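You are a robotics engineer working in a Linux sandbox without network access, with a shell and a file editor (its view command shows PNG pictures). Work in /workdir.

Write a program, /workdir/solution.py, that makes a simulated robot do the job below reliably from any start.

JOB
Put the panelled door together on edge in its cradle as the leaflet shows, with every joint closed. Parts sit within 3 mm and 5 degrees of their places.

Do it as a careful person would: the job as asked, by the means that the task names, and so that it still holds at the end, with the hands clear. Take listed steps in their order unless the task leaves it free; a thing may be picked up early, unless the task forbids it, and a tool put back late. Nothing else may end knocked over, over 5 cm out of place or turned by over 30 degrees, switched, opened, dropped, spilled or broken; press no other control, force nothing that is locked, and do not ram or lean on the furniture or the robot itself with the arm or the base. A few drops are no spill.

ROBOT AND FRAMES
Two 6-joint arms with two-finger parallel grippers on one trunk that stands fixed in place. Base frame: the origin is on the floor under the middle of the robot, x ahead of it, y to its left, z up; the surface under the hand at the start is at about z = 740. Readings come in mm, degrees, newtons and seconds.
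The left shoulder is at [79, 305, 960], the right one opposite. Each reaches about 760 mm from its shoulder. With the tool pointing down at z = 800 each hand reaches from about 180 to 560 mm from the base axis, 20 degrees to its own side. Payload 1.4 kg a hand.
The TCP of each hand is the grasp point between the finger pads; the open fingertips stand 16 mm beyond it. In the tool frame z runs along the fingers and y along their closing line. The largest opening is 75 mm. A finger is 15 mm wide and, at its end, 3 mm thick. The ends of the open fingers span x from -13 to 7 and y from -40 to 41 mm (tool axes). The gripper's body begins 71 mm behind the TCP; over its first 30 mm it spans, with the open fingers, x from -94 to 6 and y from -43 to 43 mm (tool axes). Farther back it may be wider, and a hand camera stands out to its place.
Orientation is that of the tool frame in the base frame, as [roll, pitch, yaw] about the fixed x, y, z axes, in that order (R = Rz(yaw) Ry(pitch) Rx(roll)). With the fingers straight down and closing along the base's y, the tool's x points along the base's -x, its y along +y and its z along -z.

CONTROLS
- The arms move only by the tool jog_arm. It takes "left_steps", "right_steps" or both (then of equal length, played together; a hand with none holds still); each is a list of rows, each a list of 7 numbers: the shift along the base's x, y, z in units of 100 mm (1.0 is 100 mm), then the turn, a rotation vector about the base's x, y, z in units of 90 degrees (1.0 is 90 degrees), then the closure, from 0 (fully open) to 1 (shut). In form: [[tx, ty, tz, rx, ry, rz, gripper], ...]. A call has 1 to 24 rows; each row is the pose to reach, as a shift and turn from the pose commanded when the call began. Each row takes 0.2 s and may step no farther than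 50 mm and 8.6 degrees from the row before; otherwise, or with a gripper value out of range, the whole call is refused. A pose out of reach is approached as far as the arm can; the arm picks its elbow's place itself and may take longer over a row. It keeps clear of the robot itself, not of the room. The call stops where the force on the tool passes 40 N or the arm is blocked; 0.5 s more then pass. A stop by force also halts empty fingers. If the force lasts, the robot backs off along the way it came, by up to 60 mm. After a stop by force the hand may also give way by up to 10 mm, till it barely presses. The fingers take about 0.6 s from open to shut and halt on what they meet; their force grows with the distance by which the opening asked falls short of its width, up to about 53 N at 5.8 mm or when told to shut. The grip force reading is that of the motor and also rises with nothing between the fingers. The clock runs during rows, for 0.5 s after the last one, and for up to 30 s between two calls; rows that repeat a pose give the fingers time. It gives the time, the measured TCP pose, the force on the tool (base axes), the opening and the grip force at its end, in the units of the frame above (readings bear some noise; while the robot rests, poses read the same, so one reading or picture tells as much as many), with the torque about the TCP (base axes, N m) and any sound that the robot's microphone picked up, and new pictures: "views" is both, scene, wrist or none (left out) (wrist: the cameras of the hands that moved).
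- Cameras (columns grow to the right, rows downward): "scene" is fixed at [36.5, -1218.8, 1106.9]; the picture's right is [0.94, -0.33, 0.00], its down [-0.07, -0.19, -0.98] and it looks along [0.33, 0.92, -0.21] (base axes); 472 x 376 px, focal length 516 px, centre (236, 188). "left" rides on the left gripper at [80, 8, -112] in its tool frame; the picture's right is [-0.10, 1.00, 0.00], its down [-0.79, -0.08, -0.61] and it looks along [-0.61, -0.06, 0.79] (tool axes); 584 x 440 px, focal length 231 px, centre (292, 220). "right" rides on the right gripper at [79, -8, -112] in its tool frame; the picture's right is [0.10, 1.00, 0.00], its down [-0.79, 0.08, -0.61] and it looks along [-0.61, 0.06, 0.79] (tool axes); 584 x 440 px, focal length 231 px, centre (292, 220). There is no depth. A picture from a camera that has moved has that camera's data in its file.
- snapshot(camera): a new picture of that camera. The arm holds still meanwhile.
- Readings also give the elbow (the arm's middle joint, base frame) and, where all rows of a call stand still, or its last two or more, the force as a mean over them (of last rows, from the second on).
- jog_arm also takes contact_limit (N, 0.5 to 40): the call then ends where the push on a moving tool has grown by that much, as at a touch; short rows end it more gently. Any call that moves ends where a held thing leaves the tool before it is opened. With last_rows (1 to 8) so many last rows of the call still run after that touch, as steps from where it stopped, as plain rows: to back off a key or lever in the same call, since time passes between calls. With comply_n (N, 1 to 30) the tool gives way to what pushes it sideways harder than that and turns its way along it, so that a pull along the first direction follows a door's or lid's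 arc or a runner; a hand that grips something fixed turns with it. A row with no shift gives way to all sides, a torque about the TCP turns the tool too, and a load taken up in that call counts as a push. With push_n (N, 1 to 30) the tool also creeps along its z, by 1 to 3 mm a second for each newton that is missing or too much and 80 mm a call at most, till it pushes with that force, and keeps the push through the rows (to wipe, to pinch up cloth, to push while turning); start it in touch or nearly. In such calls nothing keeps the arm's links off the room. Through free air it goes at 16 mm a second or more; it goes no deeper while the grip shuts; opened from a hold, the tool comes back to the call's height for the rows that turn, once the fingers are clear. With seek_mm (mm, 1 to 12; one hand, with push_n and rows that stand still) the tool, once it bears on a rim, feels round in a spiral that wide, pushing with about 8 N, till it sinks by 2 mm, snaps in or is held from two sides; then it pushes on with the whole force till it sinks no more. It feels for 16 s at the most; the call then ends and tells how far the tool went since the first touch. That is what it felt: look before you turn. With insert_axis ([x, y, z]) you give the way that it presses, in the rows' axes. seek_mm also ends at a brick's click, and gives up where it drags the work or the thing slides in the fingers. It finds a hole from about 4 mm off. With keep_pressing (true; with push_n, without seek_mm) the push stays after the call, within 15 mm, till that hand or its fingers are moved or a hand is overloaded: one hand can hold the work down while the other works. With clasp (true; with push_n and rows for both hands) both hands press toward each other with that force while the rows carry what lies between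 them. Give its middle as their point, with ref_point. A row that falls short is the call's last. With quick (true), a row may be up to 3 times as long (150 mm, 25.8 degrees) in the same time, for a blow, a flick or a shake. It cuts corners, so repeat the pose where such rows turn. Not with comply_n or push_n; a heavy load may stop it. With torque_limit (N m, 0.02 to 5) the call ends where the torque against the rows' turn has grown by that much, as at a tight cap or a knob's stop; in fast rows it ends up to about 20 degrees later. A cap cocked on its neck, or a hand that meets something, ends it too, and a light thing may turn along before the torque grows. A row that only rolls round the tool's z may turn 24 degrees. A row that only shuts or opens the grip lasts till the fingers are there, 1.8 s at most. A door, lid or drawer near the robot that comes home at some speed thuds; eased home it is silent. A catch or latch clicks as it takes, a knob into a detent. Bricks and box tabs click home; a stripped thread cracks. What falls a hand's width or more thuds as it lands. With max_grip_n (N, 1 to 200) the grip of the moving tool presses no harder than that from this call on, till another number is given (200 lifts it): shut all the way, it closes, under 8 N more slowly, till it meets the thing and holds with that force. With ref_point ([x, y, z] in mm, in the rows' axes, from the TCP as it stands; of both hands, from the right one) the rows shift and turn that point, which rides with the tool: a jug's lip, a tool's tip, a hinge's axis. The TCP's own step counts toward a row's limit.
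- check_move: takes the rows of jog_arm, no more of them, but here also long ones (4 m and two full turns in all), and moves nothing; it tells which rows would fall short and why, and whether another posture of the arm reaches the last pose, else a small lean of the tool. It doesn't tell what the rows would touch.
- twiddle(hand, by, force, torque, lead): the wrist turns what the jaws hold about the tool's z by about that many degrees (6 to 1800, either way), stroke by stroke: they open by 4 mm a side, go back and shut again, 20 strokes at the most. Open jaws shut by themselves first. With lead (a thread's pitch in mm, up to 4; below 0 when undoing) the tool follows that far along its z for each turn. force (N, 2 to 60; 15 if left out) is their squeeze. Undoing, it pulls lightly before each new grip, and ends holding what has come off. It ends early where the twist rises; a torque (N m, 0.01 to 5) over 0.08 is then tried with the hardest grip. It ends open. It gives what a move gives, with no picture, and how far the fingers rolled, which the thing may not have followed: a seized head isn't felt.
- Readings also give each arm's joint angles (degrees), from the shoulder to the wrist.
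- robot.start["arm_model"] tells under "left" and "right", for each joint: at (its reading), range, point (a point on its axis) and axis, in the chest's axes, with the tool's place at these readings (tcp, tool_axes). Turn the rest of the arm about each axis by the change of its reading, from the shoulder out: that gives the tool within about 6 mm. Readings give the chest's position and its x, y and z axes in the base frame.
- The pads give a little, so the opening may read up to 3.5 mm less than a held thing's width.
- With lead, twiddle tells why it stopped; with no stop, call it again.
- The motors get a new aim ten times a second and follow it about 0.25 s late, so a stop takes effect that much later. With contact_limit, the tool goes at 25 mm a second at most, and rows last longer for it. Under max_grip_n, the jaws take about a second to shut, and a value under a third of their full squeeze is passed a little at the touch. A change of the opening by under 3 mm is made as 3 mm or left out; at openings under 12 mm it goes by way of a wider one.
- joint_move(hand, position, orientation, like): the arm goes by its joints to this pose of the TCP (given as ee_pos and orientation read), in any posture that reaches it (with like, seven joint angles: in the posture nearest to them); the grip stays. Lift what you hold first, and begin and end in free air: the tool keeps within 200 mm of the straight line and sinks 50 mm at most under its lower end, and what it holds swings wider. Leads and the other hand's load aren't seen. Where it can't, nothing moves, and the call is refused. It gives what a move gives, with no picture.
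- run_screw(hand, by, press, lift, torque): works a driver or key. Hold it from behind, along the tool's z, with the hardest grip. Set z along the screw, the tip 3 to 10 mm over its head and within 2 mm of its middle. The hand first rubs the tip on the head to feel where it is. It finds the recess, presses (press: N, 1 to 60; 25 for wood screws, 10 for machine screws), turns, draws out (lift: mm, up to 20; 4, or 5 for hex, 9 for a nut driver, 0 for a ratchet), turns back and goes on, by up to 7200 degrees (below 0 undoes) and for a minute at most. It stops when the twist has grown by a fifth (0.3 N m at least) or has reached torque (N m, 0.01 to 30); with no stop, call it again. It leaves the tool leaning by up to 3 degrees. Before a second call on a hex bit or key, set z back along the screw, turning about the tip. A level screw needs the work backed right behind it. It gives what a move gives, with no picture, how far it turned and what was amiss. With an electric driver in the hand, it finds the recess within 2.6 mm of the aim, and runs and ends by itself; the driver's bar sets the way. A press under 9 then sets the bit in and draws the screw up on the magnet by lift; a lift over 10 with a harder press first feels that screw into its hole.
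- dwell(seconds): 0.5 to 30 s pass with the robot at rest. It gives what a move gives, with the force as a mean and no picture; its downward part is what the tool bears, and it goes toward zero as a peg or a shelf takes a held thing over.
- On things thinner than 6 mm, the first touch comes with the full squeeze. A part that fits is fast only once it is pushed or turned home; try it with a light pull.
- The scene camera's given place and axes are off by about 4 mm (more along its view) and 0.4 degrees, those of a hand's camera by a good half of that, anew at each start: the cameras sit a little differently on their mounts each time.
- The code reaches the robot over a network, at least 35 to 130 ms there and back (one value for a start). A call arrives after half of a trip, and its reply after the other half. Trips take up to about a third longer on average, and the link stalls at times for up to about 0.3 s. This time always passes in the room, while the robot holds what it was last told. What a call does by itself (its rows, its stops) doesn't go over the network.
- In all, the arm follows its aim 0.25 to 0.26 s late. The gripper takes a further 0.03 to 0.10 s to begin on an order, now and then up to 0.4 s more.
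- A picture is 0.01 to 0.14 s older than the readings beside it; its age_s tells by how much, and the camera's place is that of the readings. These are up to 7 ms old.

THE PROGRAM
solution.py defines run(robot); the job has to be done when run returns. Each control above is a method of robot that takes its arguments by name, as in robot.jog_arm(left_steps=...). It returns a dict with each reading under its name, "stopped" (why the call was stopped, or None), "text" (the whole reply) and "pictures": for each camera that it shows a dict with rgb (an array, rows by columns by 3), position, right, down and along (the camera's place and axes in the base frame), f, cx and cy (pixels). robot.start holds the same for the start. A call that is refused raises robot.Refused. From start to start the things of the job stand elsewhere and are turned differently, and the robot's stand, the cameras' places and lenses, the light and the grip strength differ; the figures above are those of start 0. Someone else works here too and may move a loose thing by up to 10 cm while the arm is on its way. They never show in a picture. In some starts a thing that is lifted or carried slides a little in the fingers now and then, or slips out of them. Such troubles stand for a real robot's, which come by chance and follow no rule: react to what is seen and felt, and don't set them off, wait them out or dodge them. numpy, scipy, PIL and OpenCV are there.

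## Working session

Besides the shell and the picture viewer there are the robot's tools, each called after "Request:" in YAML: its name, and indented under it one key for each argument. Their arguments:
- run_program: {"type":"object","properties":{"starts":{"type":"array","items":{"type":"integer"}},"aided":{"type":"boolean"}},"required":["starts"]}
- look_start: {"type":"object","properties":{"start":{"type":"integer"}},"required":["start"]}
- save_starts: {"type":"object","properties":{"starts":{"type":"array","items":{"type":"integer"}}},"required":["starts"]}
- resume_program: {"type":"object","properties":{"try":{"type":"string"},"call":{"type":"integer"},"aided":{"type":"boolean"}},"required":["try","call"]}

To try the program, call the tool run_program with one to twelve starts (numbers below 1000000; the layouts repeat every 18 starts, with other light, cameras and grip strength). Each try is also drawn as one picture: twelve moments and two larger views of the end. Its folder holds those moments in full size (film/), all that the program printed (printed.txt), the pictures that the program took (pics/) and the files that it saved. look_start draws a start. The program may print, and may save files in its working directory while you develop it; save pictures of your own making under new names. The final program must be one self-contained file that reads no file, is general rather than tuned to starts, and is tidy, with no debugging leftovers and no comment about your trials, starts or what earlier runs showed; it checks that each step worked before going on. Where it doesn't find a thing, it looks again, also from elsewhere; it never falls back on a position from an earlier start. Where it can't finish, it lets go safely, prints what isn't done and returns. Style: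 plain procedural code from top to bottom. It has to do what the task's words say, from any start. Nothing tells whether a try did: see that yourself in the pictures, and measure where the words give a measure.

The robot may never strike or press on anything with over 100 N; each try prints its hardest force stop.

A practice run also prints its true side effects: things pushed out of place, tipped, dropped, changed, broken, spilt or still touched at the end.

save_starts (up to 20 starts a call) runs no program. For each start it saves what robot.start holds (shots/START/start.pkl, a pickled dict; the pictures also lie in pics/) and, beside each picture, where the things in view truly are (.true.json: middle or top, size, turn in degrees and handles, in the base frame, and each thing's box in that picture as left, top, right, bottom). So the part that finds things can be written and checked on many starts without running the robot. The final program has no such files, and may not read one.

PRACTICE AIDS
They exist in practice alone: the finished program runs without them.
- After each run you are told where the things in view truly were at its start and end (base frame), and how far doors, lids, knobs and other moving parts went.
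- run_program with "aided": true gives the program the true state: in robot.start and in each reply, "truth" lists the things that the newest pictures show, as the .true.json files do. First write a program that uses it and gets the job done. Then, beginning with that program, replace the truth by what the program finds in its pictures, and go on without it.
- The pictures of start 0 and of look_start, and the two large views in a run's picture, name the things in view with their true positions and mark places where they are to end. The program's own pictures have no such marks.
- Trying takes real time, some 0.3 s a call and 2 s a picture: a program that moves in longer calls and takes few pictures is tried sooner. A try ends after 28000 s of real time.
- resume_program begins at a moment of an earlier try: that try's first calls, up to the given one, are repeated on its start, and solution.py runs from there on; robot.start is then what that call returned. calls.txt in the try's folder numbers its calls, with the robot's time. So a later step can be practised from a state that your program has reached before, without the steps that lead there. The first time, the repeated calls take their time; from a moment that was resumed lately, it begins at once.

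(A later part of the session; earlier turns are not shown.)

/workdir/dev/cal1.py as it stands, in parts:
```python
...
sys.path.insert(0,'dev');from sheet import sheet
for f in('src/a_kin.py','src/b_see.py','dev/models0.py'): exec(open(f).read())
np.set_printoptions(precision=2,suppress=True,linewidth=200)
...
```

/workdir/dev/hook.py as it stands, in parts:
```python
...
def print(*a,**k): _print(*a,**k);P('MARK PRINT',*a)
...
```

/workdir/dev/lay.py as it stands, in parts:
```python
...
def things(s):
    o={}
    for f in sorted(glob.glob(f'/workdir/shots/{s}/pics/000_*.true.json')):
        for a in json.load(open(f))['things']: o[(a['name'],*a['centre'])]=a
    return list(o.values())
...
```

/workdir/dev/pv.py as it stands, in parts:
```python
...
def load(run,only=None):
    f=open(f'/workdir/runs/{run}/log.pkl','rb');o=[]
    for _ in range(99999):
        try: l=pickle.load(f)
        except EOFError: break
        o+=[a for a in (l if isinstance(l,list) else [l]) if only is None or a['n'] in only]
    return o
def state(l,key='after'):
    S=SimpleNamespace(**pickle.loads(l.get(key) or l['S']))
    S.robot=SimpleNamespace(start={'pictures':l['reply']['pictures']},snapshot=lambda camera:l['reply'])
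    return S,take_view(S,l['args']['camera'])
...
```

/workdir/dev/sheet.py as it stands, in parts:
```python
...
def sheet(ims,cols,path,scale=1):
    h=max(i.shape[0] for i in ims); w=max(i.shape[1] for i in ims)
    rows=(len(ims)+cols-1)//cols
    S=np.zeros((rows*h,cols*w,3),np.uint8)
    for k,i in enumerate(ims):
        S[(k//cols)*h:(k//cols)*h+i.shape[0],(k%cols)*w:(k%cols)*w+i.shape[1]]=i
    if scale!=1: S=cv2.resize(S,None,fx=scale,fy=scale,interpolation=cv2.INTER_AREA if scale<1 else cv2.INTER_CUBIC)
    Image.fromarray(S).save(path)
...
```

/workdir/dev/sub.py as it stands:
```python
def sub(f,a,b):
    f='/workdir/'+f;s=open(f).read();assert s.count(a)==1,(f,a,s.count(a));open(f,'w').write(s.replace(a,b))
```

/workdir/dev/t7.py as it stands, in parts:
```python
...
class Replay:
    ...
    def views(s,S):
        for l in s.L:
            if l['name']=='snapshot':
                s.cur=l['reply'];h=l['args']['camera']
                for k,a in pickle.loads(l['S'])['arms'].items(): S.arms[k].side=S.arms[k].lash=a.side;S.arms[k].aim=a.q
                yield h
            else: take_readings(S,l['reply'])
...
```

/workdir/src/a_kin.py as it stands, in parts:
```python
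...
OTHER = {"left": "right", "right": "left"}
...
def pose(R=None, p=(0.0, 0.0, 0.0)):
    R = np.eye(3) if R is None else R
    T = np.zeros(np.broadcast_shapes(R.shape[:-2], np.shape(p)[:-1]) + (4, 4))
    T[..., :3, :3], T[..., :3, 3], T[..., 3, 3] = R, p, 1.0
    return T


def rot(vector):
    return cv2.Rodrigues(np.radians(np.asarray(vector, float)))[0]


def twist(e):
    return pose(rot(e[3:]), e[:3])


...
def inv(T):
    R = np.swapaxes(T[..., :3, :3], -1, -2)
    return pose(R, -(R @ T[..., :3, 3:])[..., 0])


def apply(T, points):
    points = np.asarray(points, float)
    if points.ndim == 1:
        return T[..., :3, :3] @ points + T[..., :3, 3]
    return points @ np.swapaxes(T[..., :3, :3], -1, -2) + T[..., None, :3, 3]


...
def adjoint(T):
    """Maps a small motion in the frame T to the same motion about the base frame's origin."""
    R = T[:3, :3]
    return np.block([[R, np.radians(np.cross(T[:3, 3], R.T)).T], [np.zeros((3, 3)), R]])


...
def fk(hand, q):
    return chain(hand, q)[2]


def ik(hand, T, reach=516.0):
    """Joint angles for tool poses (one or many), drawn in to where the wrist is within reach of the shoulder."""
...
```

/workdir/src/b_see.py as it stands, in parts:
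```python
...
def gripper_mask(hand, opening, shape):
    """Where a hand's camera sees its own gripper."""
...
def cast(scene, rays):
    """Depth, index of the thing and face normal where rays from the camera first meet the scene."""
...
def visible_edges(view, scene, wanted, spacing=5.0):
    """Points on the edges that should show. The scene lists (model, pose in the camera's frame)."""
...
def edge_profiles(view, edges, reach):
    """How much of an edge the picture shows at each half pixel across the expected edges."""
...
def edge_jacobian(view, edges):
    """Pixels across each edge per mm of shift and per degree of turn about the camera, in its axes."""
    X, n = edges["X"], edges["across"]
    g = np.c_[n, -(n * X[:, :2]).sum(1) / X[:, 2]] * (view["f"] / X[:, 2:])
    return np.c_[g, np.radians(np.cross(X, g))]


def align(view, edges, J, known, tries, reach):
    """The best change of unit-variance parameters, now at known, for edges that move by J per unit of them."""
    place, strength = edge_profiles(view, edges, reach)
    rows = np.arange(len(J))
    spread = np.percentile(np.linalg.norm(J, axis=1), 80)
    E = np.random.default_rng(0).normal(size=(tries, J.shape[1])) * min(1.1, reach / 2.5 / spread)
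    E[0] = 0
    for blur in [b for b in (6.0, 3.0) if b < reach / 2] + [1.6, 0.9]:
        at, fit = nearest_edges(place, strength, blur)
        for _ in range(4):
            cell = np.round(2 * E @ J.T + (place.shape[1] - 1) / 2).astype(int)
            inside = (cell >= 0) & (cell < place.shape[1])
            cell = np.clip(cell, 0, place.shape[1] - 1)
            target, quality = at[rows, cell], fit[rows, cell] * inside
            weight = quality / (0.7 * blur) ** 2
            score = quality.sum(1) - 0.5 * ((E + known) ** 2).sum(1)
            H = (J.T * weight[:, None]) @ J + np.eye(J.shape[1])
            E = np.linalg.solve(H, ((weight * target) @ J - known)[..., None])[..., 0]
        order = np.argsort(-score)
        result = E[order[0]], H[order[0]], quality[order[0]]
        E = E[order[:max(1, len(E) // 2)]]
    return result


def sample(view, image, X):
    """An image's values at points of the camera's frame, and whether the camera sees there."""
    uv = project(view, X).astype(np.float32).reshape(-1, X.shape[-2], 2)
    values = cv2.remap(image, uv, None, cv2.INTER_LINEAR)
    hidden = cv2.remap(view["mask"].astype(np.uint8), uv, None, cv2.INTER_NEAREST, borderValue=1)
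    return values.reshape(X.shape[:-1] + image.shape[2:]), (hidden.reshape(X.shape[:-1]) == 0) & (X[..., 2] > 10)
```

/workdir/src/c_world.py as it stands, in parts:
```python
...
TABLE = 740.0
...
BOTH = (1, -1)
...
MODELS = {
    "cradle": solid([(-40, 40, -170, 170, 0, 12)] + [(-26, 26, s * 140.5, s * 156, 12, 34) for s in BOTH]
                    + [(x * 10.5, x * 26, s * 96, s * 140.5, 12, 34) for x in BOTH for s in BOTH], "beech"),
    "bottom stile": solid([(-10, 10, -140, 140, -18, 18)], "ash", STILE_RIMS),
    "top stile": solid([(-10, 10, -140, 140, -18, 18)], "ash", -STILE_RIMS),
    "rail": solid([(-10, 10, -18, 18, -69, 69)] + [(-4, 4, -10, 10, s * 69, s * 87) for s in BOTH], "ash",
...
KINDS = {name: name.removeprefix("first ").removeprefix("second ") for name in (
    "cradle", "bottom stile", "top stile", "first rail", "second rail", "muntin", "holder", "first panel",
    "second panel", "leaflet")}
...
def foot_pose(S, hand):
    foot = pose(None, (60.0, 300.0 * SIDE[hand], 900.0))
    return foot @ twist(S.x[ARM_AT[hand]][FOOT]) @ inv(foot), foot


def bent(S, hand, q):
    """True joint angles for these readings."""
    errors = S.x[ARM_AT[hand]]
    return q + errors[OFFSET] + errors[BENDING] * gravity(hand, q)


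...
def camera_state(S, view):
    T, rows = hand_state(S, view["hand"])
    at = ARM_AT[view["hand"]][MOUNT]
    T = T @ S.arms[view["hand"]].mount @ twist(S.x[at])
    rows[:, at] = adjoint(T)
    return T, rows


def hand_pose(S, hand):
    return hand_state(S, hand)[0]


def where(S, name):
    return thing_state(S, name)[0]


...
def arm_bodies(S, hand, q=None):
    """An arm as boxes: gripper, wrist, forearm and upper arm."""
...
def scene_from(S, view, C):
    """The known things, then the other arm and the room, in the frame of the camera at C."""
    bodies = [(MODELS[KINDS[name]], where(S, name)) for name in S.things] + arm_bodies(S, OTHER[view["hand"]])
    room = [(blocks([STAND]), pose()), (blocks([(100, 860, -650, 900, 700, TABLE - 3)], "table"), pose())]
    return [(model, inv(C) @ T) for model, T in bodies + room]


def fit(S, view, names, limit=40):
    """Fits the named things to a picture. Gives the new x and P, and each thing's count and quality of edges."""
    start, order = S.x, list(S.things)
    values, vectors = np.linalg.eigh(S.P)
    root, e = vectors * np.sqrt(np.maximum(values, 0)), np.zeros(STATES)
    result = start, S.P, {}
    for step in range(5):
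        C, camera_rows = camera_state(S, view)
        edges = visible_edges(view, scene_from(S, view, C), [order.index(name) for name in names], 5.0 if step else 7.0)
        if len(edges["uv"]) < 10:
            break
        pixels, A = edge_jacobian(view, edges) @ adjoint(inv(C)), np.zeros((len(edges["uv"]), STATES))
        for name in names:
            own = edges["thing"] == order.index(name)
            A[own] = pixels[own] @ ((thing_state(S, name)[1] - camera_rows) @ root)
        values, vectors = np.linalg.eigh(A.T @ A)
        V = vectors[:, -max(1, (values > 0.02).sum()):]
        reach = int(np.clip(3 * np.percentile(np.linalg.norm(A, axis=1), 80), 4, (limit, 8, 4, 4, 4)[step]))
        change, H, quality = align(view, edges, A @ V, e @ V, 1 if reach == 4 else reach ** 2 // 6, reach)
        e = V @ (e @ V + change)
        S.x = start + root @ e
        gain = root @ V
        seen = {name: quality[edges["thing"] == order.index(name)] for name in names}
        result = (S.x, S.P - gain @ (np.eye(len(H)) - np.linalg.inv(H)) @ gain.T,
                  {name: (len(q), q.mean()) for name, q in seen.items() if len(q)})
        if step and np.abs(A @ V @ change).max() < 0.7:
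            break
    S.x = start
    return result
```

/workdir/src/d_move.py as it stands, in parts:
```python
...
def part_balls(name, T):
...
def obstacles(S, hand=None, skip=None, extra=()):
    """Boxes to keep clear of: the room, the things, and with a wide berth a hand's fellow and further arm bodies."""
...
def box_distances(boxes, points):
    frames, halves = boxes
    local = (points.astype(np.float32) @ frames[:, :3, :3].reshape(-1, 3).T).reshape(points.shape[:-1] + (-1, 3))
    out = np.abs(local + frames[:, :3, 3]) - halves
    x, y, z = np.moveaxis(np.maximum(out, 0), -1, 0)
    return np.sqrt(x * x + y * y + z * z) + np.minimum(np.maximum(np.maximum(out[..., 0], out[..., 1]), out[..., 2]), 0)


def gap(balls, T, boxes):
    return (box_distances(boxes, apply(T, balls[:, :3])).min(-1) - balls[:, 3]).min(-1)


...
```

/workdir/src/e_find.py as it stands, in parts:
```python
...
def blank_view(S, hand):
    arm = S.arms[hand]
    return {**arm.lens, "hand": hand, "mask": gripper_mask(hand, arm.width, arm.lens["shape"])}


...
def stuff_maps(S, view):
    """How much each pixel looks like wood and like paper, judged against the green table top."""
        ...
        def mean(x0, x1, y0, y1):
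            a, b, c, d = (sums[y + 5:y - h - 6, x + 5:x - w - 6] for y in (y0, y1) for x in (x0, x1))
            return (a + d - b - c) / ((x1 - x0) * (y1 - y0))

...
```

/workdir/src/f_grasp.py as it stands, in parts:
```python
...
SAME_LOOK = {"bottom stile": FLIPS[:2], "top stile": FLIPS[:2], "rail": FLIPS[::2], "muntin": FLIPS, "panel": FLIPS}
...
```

View /workdir/dev/s.png

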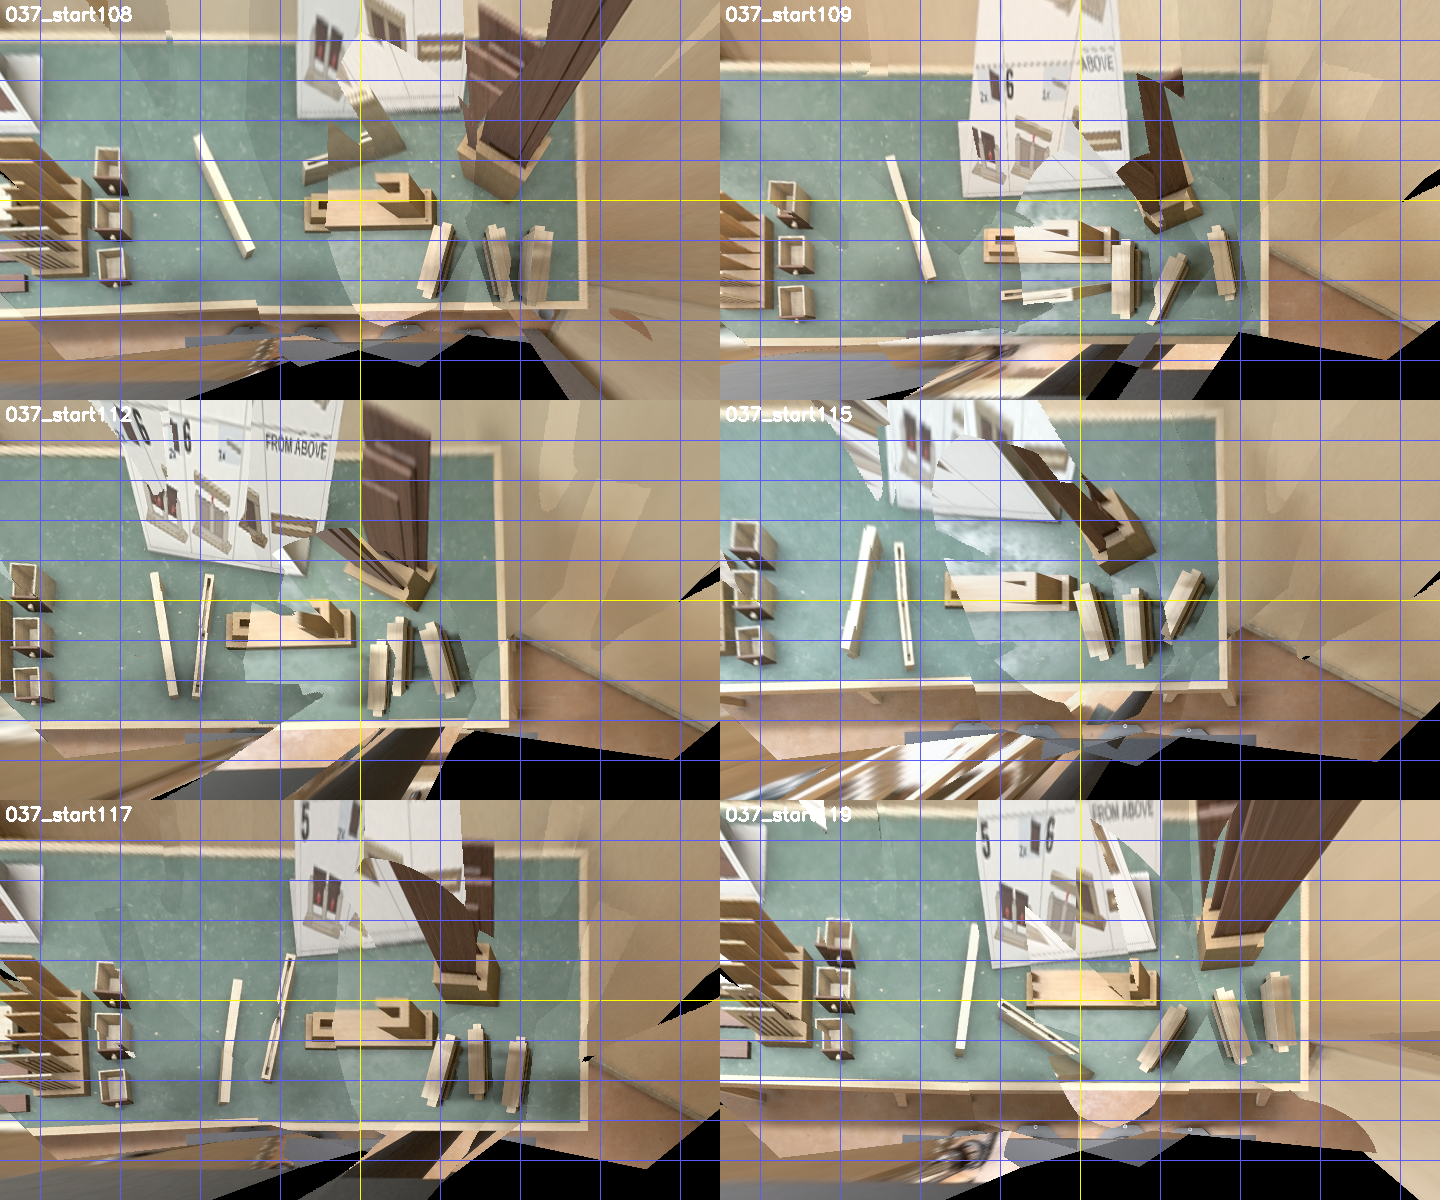

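```bash
cd /workdir; mkdir -p old/src_037 && cp src/*.py old/src_037/; cat > /tmp/e.py <<'EOF'
exec(open('dev/sub.py').read())
sub('src/b_see.py','''def align(view, edges, J, known, tries, reach):
    """The best change of unit-variance parameters, now at known, for edges that move by J per unit of them."""
    place, strength = edge_profiles(view, edges, reach)
    rows = np.arange(len(J))
''','''def align(place, strength, J, known, tries, reach):
    """The best change of unit-variance parameters, now at known, for edges that move by J per unit of them."""
    rows = np.arange(len(J))
''')
sub('src/c_world.py','''        change, H, quality = align(view, edges, A @ V, e @ V, 1 if reach == 4 else reach ** 2 // 6, reach)''',
'''        change, H, quality = align(*edge_profiles(view, edges, reach), A @ V, e @ V, 1 if reach == 4 else reach ** 2 // 6, reach)''')
sub('src/c_world.py','''for name in S.things] + arm_bodies(S, OTHER[view["hand"]])''','''for name in S.things] + view["fellow"]''')
sub('src/e_find.py','''    return {**arm.lens, "hand": hand, "mask": gripper_mask(hand, arm.width, arm.lens["shape"])}''',
'''    return {**arm.lens, "hand": hand, "mask": gripper_mask(hand, arm.width, arm.lens["shape"]), "fellow": arm_bodies(S, OTHER[hand])}''')
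EOF
python3 /tmp/e.py; cat dev/sub.py
cat > src/e_lost.py <<'EOF'


# ---------------------------------------------------------------- parts that have fallen

VOXEL = 5.0


def add_clues(S, view):
    """Marks a view's pixels: 1 for wood on the table that no known thing explains, -2 for the bare table."""
    v, u = np.indices(view["mask"].shape)[:, ::2, ::2]
    view["scene"] = scene_from(S, view, view["camera"])
    depth, thing, _ = cast(view["scene"], np.c_[(np.c_[u.ravel(), v.ravel()] - view["centre"]) / view["f"], np.ones(u.size)])
    depth, table = (cv2.resize(np.float32(a).reshape(u.shape), view["mask"].shape[::-1], interpolation=cv2.INTER_NEAREST)
                    for a in (np.minimum(depth, 3000), thing == len(view["scene"]) - 1))
    bare = cv2.erode(np.uint8((view["wood"] < 0.1) & ~view["mask"]), np.ones((3, 3), np.uint8))
    top = cv2.fillConvexPoly(np.zeros_like(table), cv2.convexHull(np.argwhere(bare * table)[:, ::-1].astype(np.int32)), 1)
    odd = cv2.erode(table * top, np.ones((7, 7), np.uint8)) * view["wood"] * (1 - view["paper"])
    view["clues"] = np.dstack([odd - 2 * bare * table, depth]).astype(np.float32)


def clues_at(views, points):
    """How much the views speak for something unknown at these points."""
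    total = 0
    for view in views:
        X = apply(inv(view["camera"]), points)
        values, seen = sample(view, view["clues"], X)
        total += values[..., 0] * (seen & (values[..., 1] > X[..., 2] - 5))
    return total


def rough_poses(S, views, name, centre, radius):
    """Poses of a part that fill what the views leave unexplained around a place."""
    model, rng = MODELS[KINDS[name]], np.random.default_rng(S.looks)
    low = np.r_[centre[:2] - radius, TABLE - VOXEL / 2]
    grid = low + VOXEL * np.moveaxis(np.indices((int(2 * radius / VOXEL),) * 2 + (44,)), 0, -1)
    volume, boxes = clues_at(views, grid), obstacles(S)
    some = volume > -3
    volume[some] -= 4 * np.concatenate([box_distances(boxes, part).min(-1) < -2 for part in np.array_split(grid[some], 60)])
    half = np.maximum(model["high"][0] - 3, 0)
    inner = np.stack(np.meshgrid(*map(np.linspace, -half, half, np.ceil(half / 9).astype(int) + 1)), -1).reshape(-1, 3)

    def filled(T):
        cells = np.round((apply(T, inner) - low) / VOXEL).astype(int)
        return volume.ravel()[np.ravel_multi_index(np.moveaxis(cells, -1, 0), volume.shape, "clip")].mean(-1)

    weight = np.maximum(volume.ravel(), 0.0) ** 3 + 1e-9
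    places = grid.reshape(-1, 3)[rng.choice(volume.size, 30000, p=weight / weight.sum())]
    T = pose(Rot.random(len(places), random_state=0).as_matrix(), places)
    T = T[np.argsort(-filled(T))[:500]]
    for step in np.geomspace(14, 1.5, 16):
        moves = step * rng.normal(size=(8 * len(T), 6)) * np.r_[0.6, 0.6, 0.6, 40 / np.hypot(np.roll(half, 1), np.roll(half, 2))]
        moves[:len(T)] = 0
        T = T @ pose(Rot.from_rotvec(moves[:, 3:], degrees=True).as_matrix(), moves[:, :3]).reshape(8, -1, 4, 4)
        T = T[filled(T).argmax(0), np.arange(T.shape[1])]
    return T[np.argsort(-filled(T))], inner


def distinct(kind, poses, apart, count):
    """The first poses of a part whose corners differ by so much."""
    points, kept = np.outer(BOTH, MODELS[kind]["high"][0]), []
    for T in poses:
        if all(np.abs(apply(T @ np.array(SAME_LOOK[kind]), points) - apply(K, points)).max((1, 2)).min() > apart for K in kept):
            kept.append(T)
            if len(kept) == count:
                break
    return kept


def fit_views(views, kind, T, reach):
    """Fits a part near a pose to the edges in several views. Gives its pose and the quality of each edge point."""
    half = MODELS[kind]["high"][0]
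    sigma = reach / 3.5 * np.r_[1, 1, 1, 40 / np.hypot(np.roll(half, 1), np.roll(half, 2))]
    found = []
    for view in views:
        seen = inv(view["camera"]) @ T
        edges = visible_edges(view, [(MODELS[kind], seen)] + view["scene"], [0], 7.0)
        if len(edges["uv"]):
            found.append((*edge_profiles(view, edges, reach), edge_jacobian(view, edges) @ adjoint(seen) * sigma))
    if not found:
        return T, np.zeros(0)
    change, _, quality = align(*(np.concatenate(a) for a in zip(*found)), np.zeros(6), reach ** 2 // 6, reach)
    return T @ twist(change * sigma), quality
EOF
cat > dev/t59.py <<'EOF'
exec(open('/workdir/dev/pv.py').read().split("if __name__")[0])
run,name=sys.argv[1],sys.argv[2];calls=list(map(int,sys.argv[3].split(',')))
L=load(run,calls);views=[]
for l in L:
    S,v=state(l);v['camera']=camera_state(S,v)[0];v.update(stuff_maps(S,v));views.append(v)
centre=where(S,name)[:3,3];print('centre',centre,S.missing)
S.things={n:t for n,t in S.things.items() if n not in S.missing|{name}}
t=time.time()
for v in views: add_clues(S,v)
print('clues',time.time()-t)
kind=KINDS[name]
T,inner=rough_poses(S,views,name,centre,260);print('rough',time.time()-t)
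H=distinct(kind,T,8,40);print('distinct',time.time()-t)
for reach,keep in ((14,40),(8,14),(4,8)):
    R=[]
    for T in H[:keep]:
        T,q=fit_views(views,kind,T,reach);c=clues_at(views,apply(T,inner)).mean()
        g=gap(part_balls(name,T),pose(),obstacles(S))
        R.append(((q-.25).sum(),len(q),q.mean(),c,g,T))
    R.sort(key=lambda r:-r[0]);H=[r[-1] for r in R]
    print(reach,time.time()-t)
    for r in R[:6]: print('  %.1f n%d q%.2f clue %.2f gap %.1f'%r[:5],r[5][:3,3].round(0),r[5][2,:3].round(2))
ims=[]
for v in views:
    im=(255*(v['rgb']/255)**.8).astype('u1').copy();c=v['clues'][...,0]
    im2=im.copy();im2[c>.5]=im2[c>.5]//2+np.array([127,0,0],'u1');im2[c<-.5]=im2[c<-.5]//2
    ed=visible_edges(v,[(MODELS[kind],inv(v['camera'])@H[0])]+v['scene'],[0],3)
    for uv in ed['uv']: cv2.circle(im,tuple(np.round(uv*16).astype(int)),10,(0,255,255),-1,cv2.LINE_AA,4)
    ims+=[np.ascontiguousarray(im[::-1,::-1][90:]),np.ascontiguousarray(im2[::-1,::-1][90:])]
sheet(ims[0::2]+ims[1::2],len(views),'/workdir/dev/s.png')
EOF
grep -A16 slipped runs/037_start114/out.txt | cut -c1-150; grep -A16 'muntin has slipped' runs/037_start119/out.txt | cut -c1-150
```

```text
def sub(f,a,b):
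    f='/workdir/'+f;s=open(f).read();assert s.count(a)==1,(f,a,s.count(a));open(f,'w').write(s.replace(a,b))
[126] MARK PRINT Trying again: the bottom stile has slipped out of the left hand.
[126] TRACE notice_drop:715 < send:734 < move:758 < move:2026 < travel:779 < bring:1629 < put_in:1838 < run:1939
[130] look left cradle:190/0.76 holder:33/0.59 firnel:15/0.60 secnel:18/0.64 muntin:4/0.93 firail:15/0.48 secail:56/0.75 
[136] look right firail:39/0.82 
[139] look left cradle:167/0.71 topile:91/0.96 
[141] look left cradle:130/0.79 topile:107/0.86 holder:62/0.62 firnel:13/0.63 secnel:22/0.63 
[143] look left cradle:177/0.72 topile:122/0.94 holder:27/0.70 secnel:36/0.64 
[146] look left cradle:218/0.78 topile:68/0.74 holder:38/0.74 firnel:20/0.63 secnel:28/0.56 
[148] look left cradle:242/0.81 topile:111/0.87 holder:50/0.75 firnel:51/0.60 secnel:42/0.56 muntin:12/0.72 secail:10/0.76 
[150] look left cradle:218/0.82 topile:55/0.90 holder:48/0.82 firnel:51/0.53 secnel:42/0.52 muntin:133/0.75 firail:27/0.28 secail:43/0.88 
[152] look left cradle:130/0.84 topile:119/0.90 holder:4/0.65 muntin:72/0.77 firail:72/0.74 secail:66/0.92 
[155] look right cradle:92/0.83 holder:45/0.86 firnel:50/0.41 secnel:47/0.41 muntin:99/0.73 firail:92/0.81 secail:129/0.80 
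[157] look right cradle:127/0.85 holder:46/0.88 firnel:42/0.42 secnel:35/0.46 muntin:140/0.77 firail:50/0.93 secail:119/0.83 
[159] look right cradle:238/0.86 topile:45/0.99 holder:54/0.79 firnel:25/0.73 secnel:45/0.76 muntin:44/0.72 secail:16/0.66 
[161] look right cradle:116/0.84 topile:74/0.96 holder:38/0.80 firnel:20/0.65 secnel:24/0.85 muntin:77/0.69 firail:82/0.66 secail:98/0.46 
[164] look left cradle:196/0.85 topile:104/0.92 holder:63/0.66 secnel:6/0.50 
[167] look left cradle:151/0.75 topile:84/0.78 
[219] MARK PRINT Trying again: the muntin has slipped out of the right hand.
[219] TRACE notice_drop:715 < send:734 < move:758 < move:2026 < travel:779 < bring:1629 < put_in:1838 < run:1939
[223] look left topile:107/0.94 
[227] look right firail:213/0.55 secail:212/0.59 
[232] look right cradle:196/0.69 botile:214/0.54 firail:120/0.63 secail:64/0.67 holder:1/1.07 
[235] look right cradle:92/0.77 topile:17/0.69 botile:200/0.52 firail:77/0.55 
[237] look right cradle:166/0.68 topile:12/0.60 botile:172/0.53 firail:14/0.30 secail:30/0.54 
[239] look right cradle:154/0.58 topile:17/0.88 botile:162/0.41 firail:222/0.66 
[243] look left cradle:90/0.81 topile:62/0.87 botile:63/0.58 firail:68/0.55 
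[245] look left cradle:117/0.70 topile:99/0.80 botile:115/0.56 firail:64/0.57 secail:4/0.72 holder:9/0.88 
[247] look left cradle:183/0.73 topile:66/0.82 botile:128/0.62 firail:74/0.55 secail:100/0.70 holder:32/0.88 firnel:45/0.57 secnel:12/0.61 
[249] look left cradle:99/0.75 topile:52/0.83 botile:30/0.71 firail:48/0.59 secail:17/0.51 holder:27/0.88 firnel:44/0.63 secnel:16/0.57 
[252] look right cradle:103/0.72 botile:101/0.52 secail:72/0.47 holder:4/0.72 
[254] look right cradle:157/0.74 topile:1/0.57 botile:124/0.55 firail:84/0.61 secail:64/0.46 holder:41/0.89 firnel:33/0.62 secnel:21/0.56 
[256] look right cradle:175/0.77 topile:84/0.83 botile:139/0.63 firail:103/0.61 secail:57/0.64 holder:64/0.85 firnel:60/0.55 secnel:50/0.47 
[258] look right cradle:77/0.85 topile:86/0.82 botile:43/0.74 firail:7/0.53 secail:25/0.58 holder:32/0.87 firnel:22/0.75 secnel:10/0.49 
[262] look right cradle:170/0.68 topile:28/0.73 botile:60/0.66 firail:8/0.69 secail:104/0.64 
```

```bash
cd /workdir; python3 dev/t59.py 037_start114 "bottom stile" 139,143,159
```

```text
centre [539.89 206.05 540.  ] {'bottom stile'}
clues 1.1388061046600342
rough 1.7417957782745361
distinct 1.7581286430358887
14 2.973850965499878
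  254.7 n451 q0.81 clue 1.10 gap -0.4 [538. 211. 758.] [-0.86 -0.    0.51]
  246.8 n451 q0.80 clue 1.11 gap -0.3 [538. 211. 758.] [-0.86 -0.    0.51]
  181.9 n459 q0.65 clue 1.12 gap -1.7 [537. 211. 758.] [ 0.85 -0.01  0.52]
  176.5 n280 q0.88 clue 1.15 gap -0.2 [538. 210. 758.] [ 0.86  0.   -0.51]
  168.5 n457 q0.62 clue 1.13 gap -2.2 [538. 211. 757.] [-0.85  0.01  0.52]
  153.5 n438 q0.60 clue 0.80 gap -1.9 [543. 189. 757.] [ 0.85 -0.01  0.52]
8 3.3091304302215576
  264.4 n458 q0.83 clue 1.09 gap -0.3 [539. 211. 758.] [-0.86 -0.    0.51]
  260.8 n458 q0.82 clue 1.09 gap -0.3 [539. 211. 758.] [-0.86 -0.    0.51]
  260.4 n457 q0.82 clue 1.09 gap -0.2 [538. 211. 758.] [-0.86 -0.    0.51]
  259.4 n462 q0.81 clue 1.09 gap -0.3 [538. 211. 758.] [ 0.86 -0.    0.51]
  259.2 n456 q0.82 clue 1.09 gap -0.3 [538. 211. 758.] [-0.86  0.    0.51]
  233.4 n454 q0.76 clue 1.01 gap -0.4 [540. 203. 758.] [0.86 0.   0.51]
4 3.463069438934326
  276.9 n459 q0.85 clue 1.09 gap -0.2 [538. 211. 758.] [ 0.86 -0.    0.51]
  276.7 n460 q0.85 clue 1.09 gap -0.2 [539. 211. 758.] [-0.86 -0.    0.51]
  276.6 n460 q0.85 clue 1.09 gap -0.2 [539. 211. 758.] [-0.86 -0.    0.51]
  275.7 n459 q0.85 clue 1.09 gap -0.2 [539. 211. 758.] [-0.86 -0.    0.51]
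  272.3 n458 q0.84 clue 1.09 gap -0.2 [539. 211. 758.] [-0.86 -0.    0.51]
  251.2 n458 q0.80 clue 1.01 gap -0.3 [540. 203. 758.] [0.86 0.   0.51]
```

View /workdir/dev/s.png

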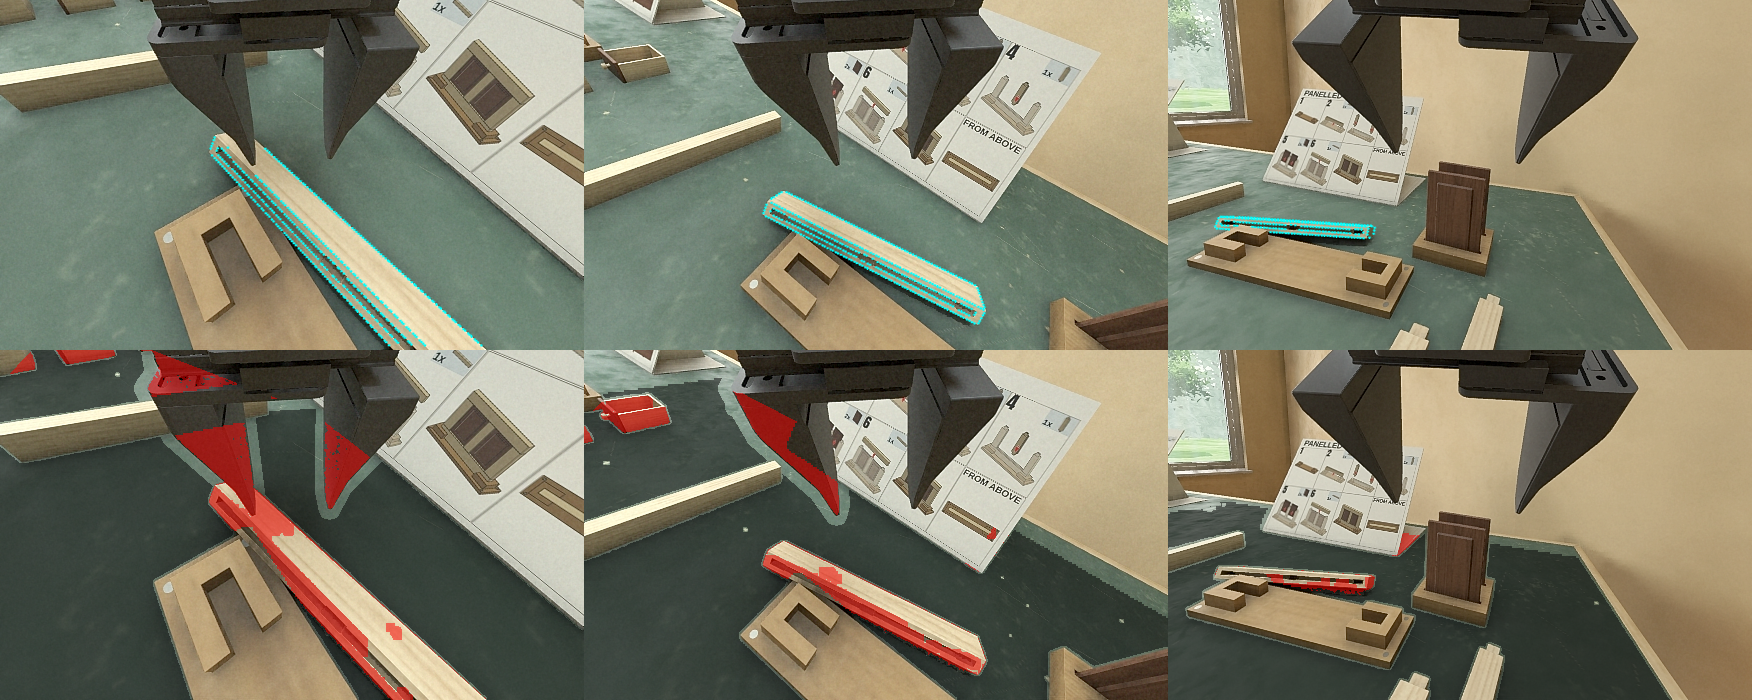

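```bash
cd /workdir; sed -i 's/ \* view\["wood"\] \* (1 - view\["paper"\])/ * view["wood"]/' src/e_lost.py; python3 dev/t59.py 037_start119 "muntin" 232,235,247; cp dev/s.png dev/s1.png;  grep -A14 'has slipped' runs/037_start116/out.txt | cut -c1-150
```

```text
centre [514.29 -32.8  540.  ] {'muntin'}
clues 1.0780055522918701
rough 1.5113372802734375
distinct 1.5396854877471924
14 2.7471115589141846
  129.0 n374 q0.60 clue 1.29 gap 0.2 [467. -41. 781.] [-0.89  0.22 -0.41]
  102.2 n318 q0.57 clue 1.30 gap -0.0 [466. -40. 781.] [0.89 0.22 0.41]
  65.9 n371 q0.43 clue 1.30 gap -0.0 [467. -40. 781.] [0.89 0.24 0.39]
  47.2 n375 q0.38 clue 1.31 gap -0.8 [465. -41. 783.] [0.81 0.41 0.42]
  43.7 n374 q0.37 clue 1.34 gap -2.2 [465. -39. 783.] [-0.83 -0.38 -0.41]
  36.4 n376 q0.35 clue 1.19 gap -4.6 [458. -48. 777.] [ 0.88 -0.23 -0.42]
8 3.060845375061035
  147.5 n379 q0.64 clue 1.29 gap 0.3 [466. -41. 781.] [-0.88  0.23 -0.41]
  143.4 n381 q0.63 clue 1.29 gap -0.1 [466. -41. 781.] [0.88 0.23 0.41]
  133.1 n376 q0.60 clue 1.29 gap -0.1 [466. -40. 781.] [0.88 0.23 0.41]
  115.8 n370 q0.56 clue 1.30 gap 0.4 [466. -41. 781.] [-0.88  0.22 -0.41]
  109.8 n383 q0.54 clue 1.23 gap -4.6 [457. -46. 776.] [ 0.88 -0.23 -0.41]
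  78.9 n375 q0.46 clue 1.28 gap -0.2 [466. -41. 781.] [0.87 0.26 0.41]
4 3.2042553424835205
  155.1 n380 q0.66 clue 1.29 gap -0.1 [466. -40. 781.] [0.88 0.23 0.41]
  154.3 n379 q0.66 clue 1.29 gap -0.1 [466. -40. 781.] [0.88 0.23 0.41]
  150.4 n378 q0.65 clue 1.29 gap 0.2 [466. -41. 781.] [-0.88  0.23 -0.41]
  149.1 n378 q0.64 clue 1.29 gap 0.3 [466. -40. 781.] [-0.88  0.23 -0.41]
  142.4 n380 q0.62 clue 1.29 gap -0.1 [466. -41. 781.] [0.88 0.23 0.41]
  116.1 n379 q0.56 clue 1.23 gap -4.5 [457. -46. 776.] [ 0.88 -0.23 -0.41]
[465] MARK PRINT Trying again: the second panel has slipped out of the right hand.
[465] TRACE notice_drop:715 < send:734 < move:758 < move:2026 < free_panel:1494 < fetch:1535 < run:1935
[469] look left cradle:120/0.76 botile:36/0.53 firail:57/0.57 topile:68/0.74 
[474] look right muntin:107/0.56 cradle:22/0.69 botile:26/0.41 firail:44/0.74 topile:35/0.63 secail:118/0.71 
[479] look left muntin:64/0.51 cradle:132/0.80 botile:90/0.69 holder:13/0.72 firnel:27/0.39 firail:25/0.66 topile:31/0.74 secail:91/0.79 
[481] look left muntin:58/0.58 cradle:151/0.83 botile:94/0.69 holder:63/0.69 firnel:16/0.48 firail:51/0.62 topile:109/0.83 secail:96/0.75 
[483] look left muntin:59/0.65 cradle:152/0.80 botile:127/0.68 holder:62/0.66 firnel:38/0.45 firail:87/0.63 topile:20/0.93 secail:107/0.76 
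[485] look left cradle:92/0.85 botile:66/0.71 holder:17/0.79 firail:47/0.52 topile:83/0.83 secail:53/0.77 
[488] look right cradle:58/0.86 botile:4/0.40 holder:55/0.81 secail:5/0.54 
[490] look right muntin:6/0.64 cradle:89/0.82 botile:47/0.66 holder:56/0.80 secail:68/0.51 
[492] look right muntin:93/0.61 cradle:169/0.86 botile:85/0.66 holder:73/0.73 firnel:20/0.51 firail:60/0.68 topile:25/0.84 secail:69/0.52 
[494] look right muntin:69/0.57 cradle:81/0.87 botile:59/0.70 holder:19/0.88 firnel:18/0.43 firail:53/0.70 topile:59/0.84 
[497] look left cradle:121/0.77 botile:58/0.56 firnel:8/0.29 firail:84/0.55 topile:45/0.73 
[499] look left muntin:90/0.54 cradle:106/0.74 botile:95/0.62 firnel:46/0.35 firail:87/0.59 topile:101/0.86 
[501] look left muntin:95/0.64 cradle:5/0.77 botile:66/0.77 holder:50/0.64 firnel:37/0.42 firail:93/0.60 topile:72/0.91 secail:159/0.71 
```

View /workdir/dev/s1.png

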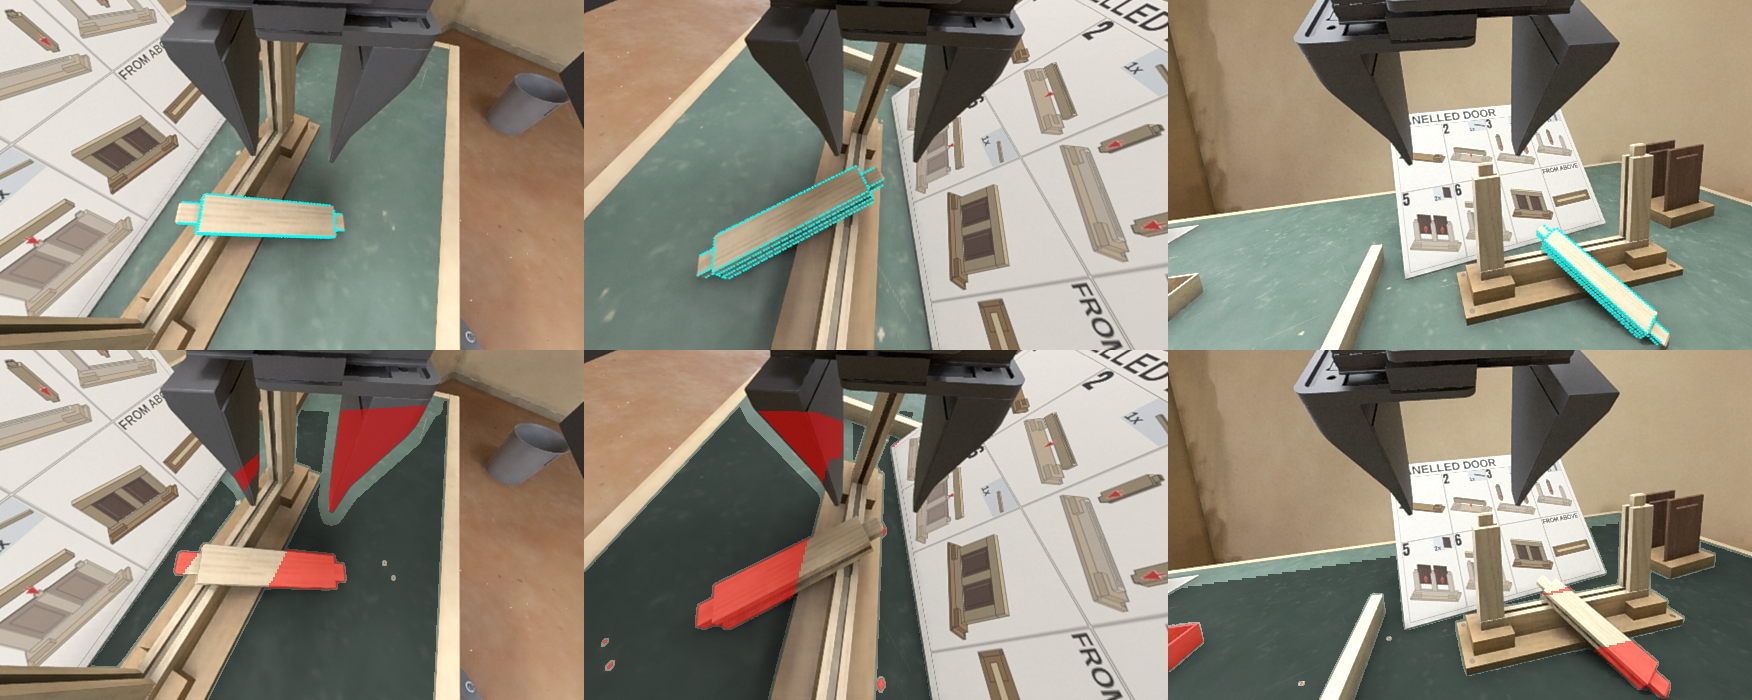

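```bash
cd /workdir; python3 dev/t59.py 037_start116 "second panel" 488,490,492 | tail -8; cp dev/s.png dev/s1.png;  grep -A22 'has slipped' runs/037_start110/out.txt | cut -c1-150
```

```text
  -8.0 n68 q0.13 clue 2.00 gap 2.2 [ 635. -179.  820.] [-0.51  0.54 -0.67]
4 2.3465044498443604
  -6.9 n68 q0.15 clue 2.01 gap 2.0 [ 635. -179.  820.] [-0.51  0.54 -0.67]
  -7.2 n74 q0.15 clue 1.93 gap -1.0 [ 627. -173.  802.] [ 0.54 -0.81 -0.23]
  -7.6 n68 q0.14 clue 2.21 gap 5.6 [ 623. -179.  814.] [-0.5  -0.79  0.35]
  -7.7 n76 q0.15 clue 2.14 gap 0.7 [ 628. -178.  820.] [0.49 0.44 0.75]
  -7.9 n71 q0.14 clue 2.15 gap 1.5 [ 629. -173.  805.] [-0.57 -0.77  0.28]
  -8.2 n62 q0.12 clue 2.01 gap 6.3 [ 640. -173.  822.] [-0.5  -0.65  0.57]
[175] MARK PRINT Trying again: the second rail has slipped out of the right hand.
[175] TRACE notice_drop:715 < send:734 < move:758 < move:2026 < travel:779 < hand_over:1544 < run:1937
[179] look left cradle:64/0.64 topile:75/1.09 
[184] look right cradle:137/0.84 topile:32/0.76 botile:87/0.78 holder:52/0.72 firnel:9/0.73 firail:112/0.65 muntin:221/0.68 
[188] look right cradle:117/0.82 botile:17/0.60 holder:69/0.62 firnel:15/0.43 secnel:29/0.82 muntin:149/0.91 
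[191] look left cradle:136/0.74 botile:149/0.65 firail:32/0.69 muntin:17/0.63 
[193] look right cradle:51/0.81 botile:21/0.64 holder:105/0.57 firnel:108/0.55 secnel:88/0.48 muntin:144/0.55 
[195] look right cradle:53/0.79 topile:24/0.62 botile:22/0.59 holder:142/0.74 firnel:125/0.74 secnel:98/0.59 firail:31/0.58 muntin:123/0.76 secail:272
[195] MARK sorted t=333.6 cpu=26 real=262 checks=125
[195] plan second rail ----NONE----
[195] plan second rail ----NONE----
[195] plan second rail ----NONE----
[195] MARK PRINT Trying again: no hand can bring the second rail to its place.
[195] TRACE turn_round:1475 < fetch:1526 < run:1935
[199] look left cradle:125/0.74 botile:147/0.66 holder:9/0.59 firail:30/0.70 muntin:20/0.67 
[205] look right cradle:65/0.80 topile:32/0.62 botile:19/0.66 holder:143/0.76 firnel:111/0.72 secnel:98/0.49 firail:31/0.59 muntin:123/0.76 secail:271
[207] MARK sorted t=356.8 cpu=27 real=274 checks=133
[207] plan second rail ----NONE----
[207] plan second rail ----NONE----
[207] plan second rail ----NONE----
[207] MARK PRINT Trying again: no hand can bring the second rail to its place.
[207] TRACE turn_round:1475 < fetch:1526 < run:1935
[211] look left cradle:68/0.71 topile:76/1.11 
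```

View /workdir/dev/s1.png

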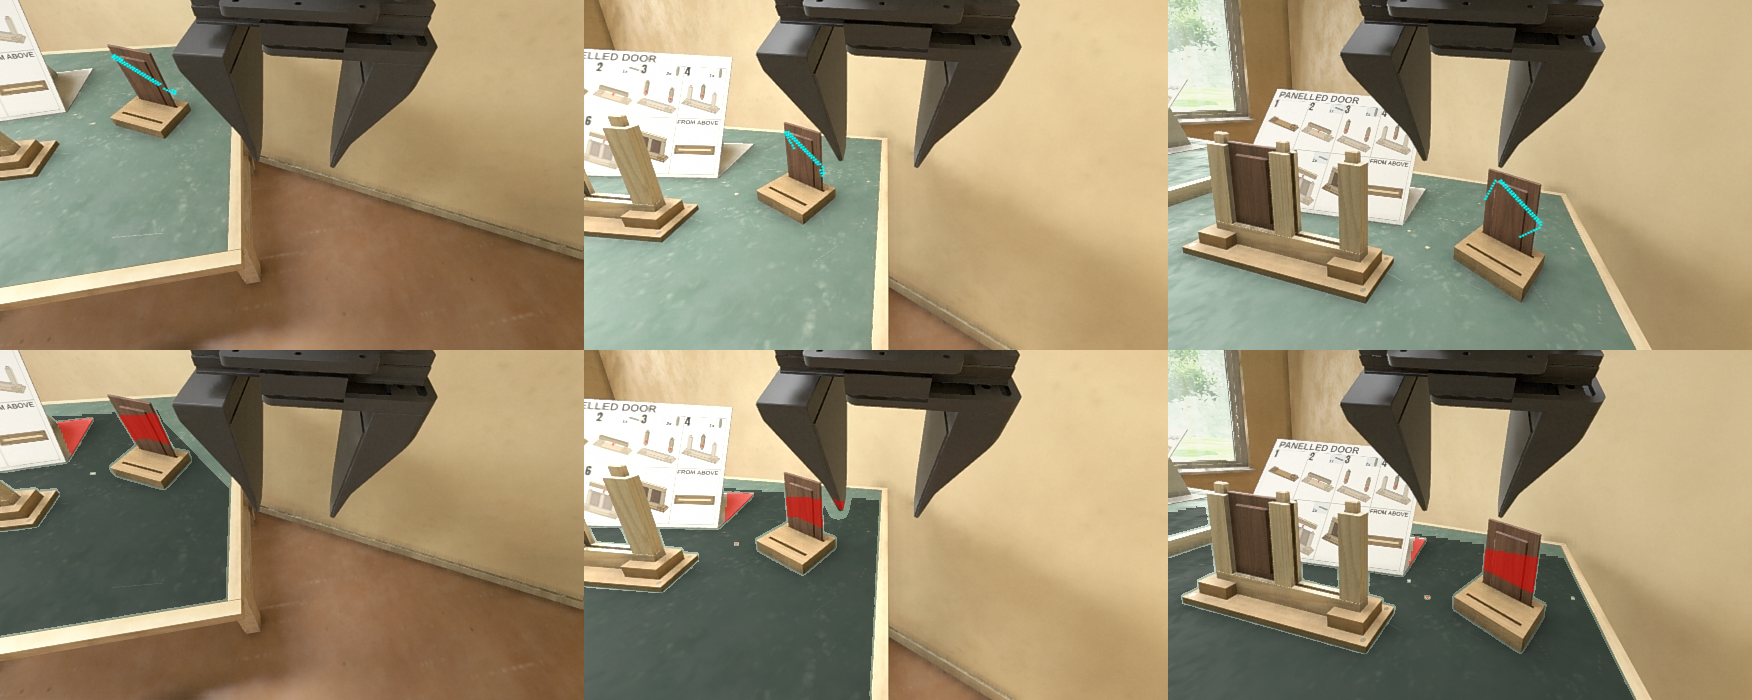

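```bash
cd /workdir; cat > dev/t60.py <<'EOF'
exec(open('/workdir/dev/pv.py').read().split("if __name__")[0])
for run in sorted(glob.glob('/workdir/runs/'+sys.argv[1])):
    run=run.split('/')[-1];s=int(run.split('start')[1]);cx,cy=CR[s%18];o={}
    for l in load(run):
        if l['name']!='jog_arm' or not l['S']: continue
        S=SimpleNamespace(**pickle.loads(l['S']))
        for h,a in S.arms.items():
            if a.holds and h+'_steps' in l['args']:
                rows=np.array(l['args'][h+'_steps']);A=fk(h,a.aim);g=inv(hand_pose(S,h))@where(S,a.holds)
                for r in rows:
                    T=pose(rot(90*r[3:6])@A[:3,:3],A[:3,3]+100*r[:3]);p=(foot_pose(S,h)[0]@fk(h,bent(S,h,ik(h,T)))@g)[:3,3]
                    o.setdefault(a.holds,[]).append((p[0]-(cx-245),p[1]-(cy-535),p[2]-740))
    print(run,' '.join('%s:%.0f/%.0f/%.0f'%(k[:1]+k.split()[-1][:1],*np.min(v,0)[:2],np.max(v,0)[2]) for k,v in o.items()))
EOF
python3 dev/t60.py '03[67]*'
```

```text
036_start54 bs:165/531/110 fr:116/361/202 sr:105/150/317 mm:105/230/426 fp:187/240/332 sp:187/213/324 ts:177/526/311
036_start56 bs:124/533/105 fr:145/360/239 sr:148/131/236 mm:104/216/355 fp:192/223/333 sp:209/206/325 ts:97/499/298
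036_start57 bs:194/524/142 fr:62/308/238
036_start58 bs:200/524/133 fr:137/154/227 sr:126/306/314 mm:160/250/351 fp:157/265/413 sp:189/252/321 ts:202/532/341
036_start59 bs:210/520/111 fr:150/114/238 sr:131/310/212 mm:164/198/487 fp:127/268/349 sp:201/273/331 ts:194/518/302
036_start60 bs:176/402/244
036_start61 bs:131/528/115 fr:138/309/238 sr:113/92/236 mm:155/197/362 fp:83/206/421 sp:59/245/394 ts:177/511/321
036_start64 bs:110/550/81 fr:200/339/243 sr:166/125/236 mm:172/229/452 fp:220/294/334 sp:209/247/327 ts:193/540/303
036_start65 bs:111/492/151 fr:124/351/264 sr:113/87/239 mm:147/200/254 fp:184/112/394 sp:187/218/325 ts:205/520/349
036_start68 bs:123/518/117 fr:131/141/206
036_start80 bs:96/467/208 fr:117/313/238 sr:113/157/237 mm:107/255/440 fp:102/197/415 sp:186/181/340 ts:177/515/318
036_start85 bs:189/520/131 fr:138/317/195 sr:82/52/351
037_start108 bs:193/527/108 fr:111/359/190 sr:72/143/338 mm:110/223/426 fp:236/231/310 sp:211/210/309 ts:199/527/305
037_start109 bs:143/498/118 fr:172/334/213 sr:126/102/260 mm:138/220/381 fp:210/223/404 sp:211/242/345 ts:216/522/329
037_start110 bs:116/524/126 fr:146/358/246 sr:150/130/140
037_start111 bs:195/524/148 fr:129/310/245 sr:82/106/315 mm:212/192/258 fp:200/232/540 sp:215/212/314 ts:200/514/324
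037_start112 bs:202/527/108 fr:151/150/229 sr:129/305/314 mm:170/244/360 fp:212/268/376 sp:206/249/318 ts:205/529/343
037_start113 bs:209/516/111 fr:135/314/237 sr:164/111/236 mm:50/191/403 fp:128/260/352 sp:204/268/325 ts:210/522/303
037_start114 bs:241/543/105
037_start115 bs:170/526/112 fr:142/302/238 sr:112/98/236 mm:161/195/362 fp:84/231/354 sp:69/135/377 ts:205/522/320
037_start116 bs:93/492/133 fr:106/325/235 sr:65/158/399 mm:107/270/442 fp:103/201/414 sp:337/187/119
037_start117 bs:208/518/114 fr:149/350/202 sr:104/161/228 mm:169/262/457 fp:229/285/311 sp:202/281/308 ts:196/515/305
037_start118 bs:110/509/130 fr:200/339/244 sr:131/124/388 mm:163/231/450 fp:211/293/333 sp:243/227/317 ts:182/541/302
037_start119 bs:106/519/151 fr:123/352/260 sr:114/81/238 mm:152/204/438
```

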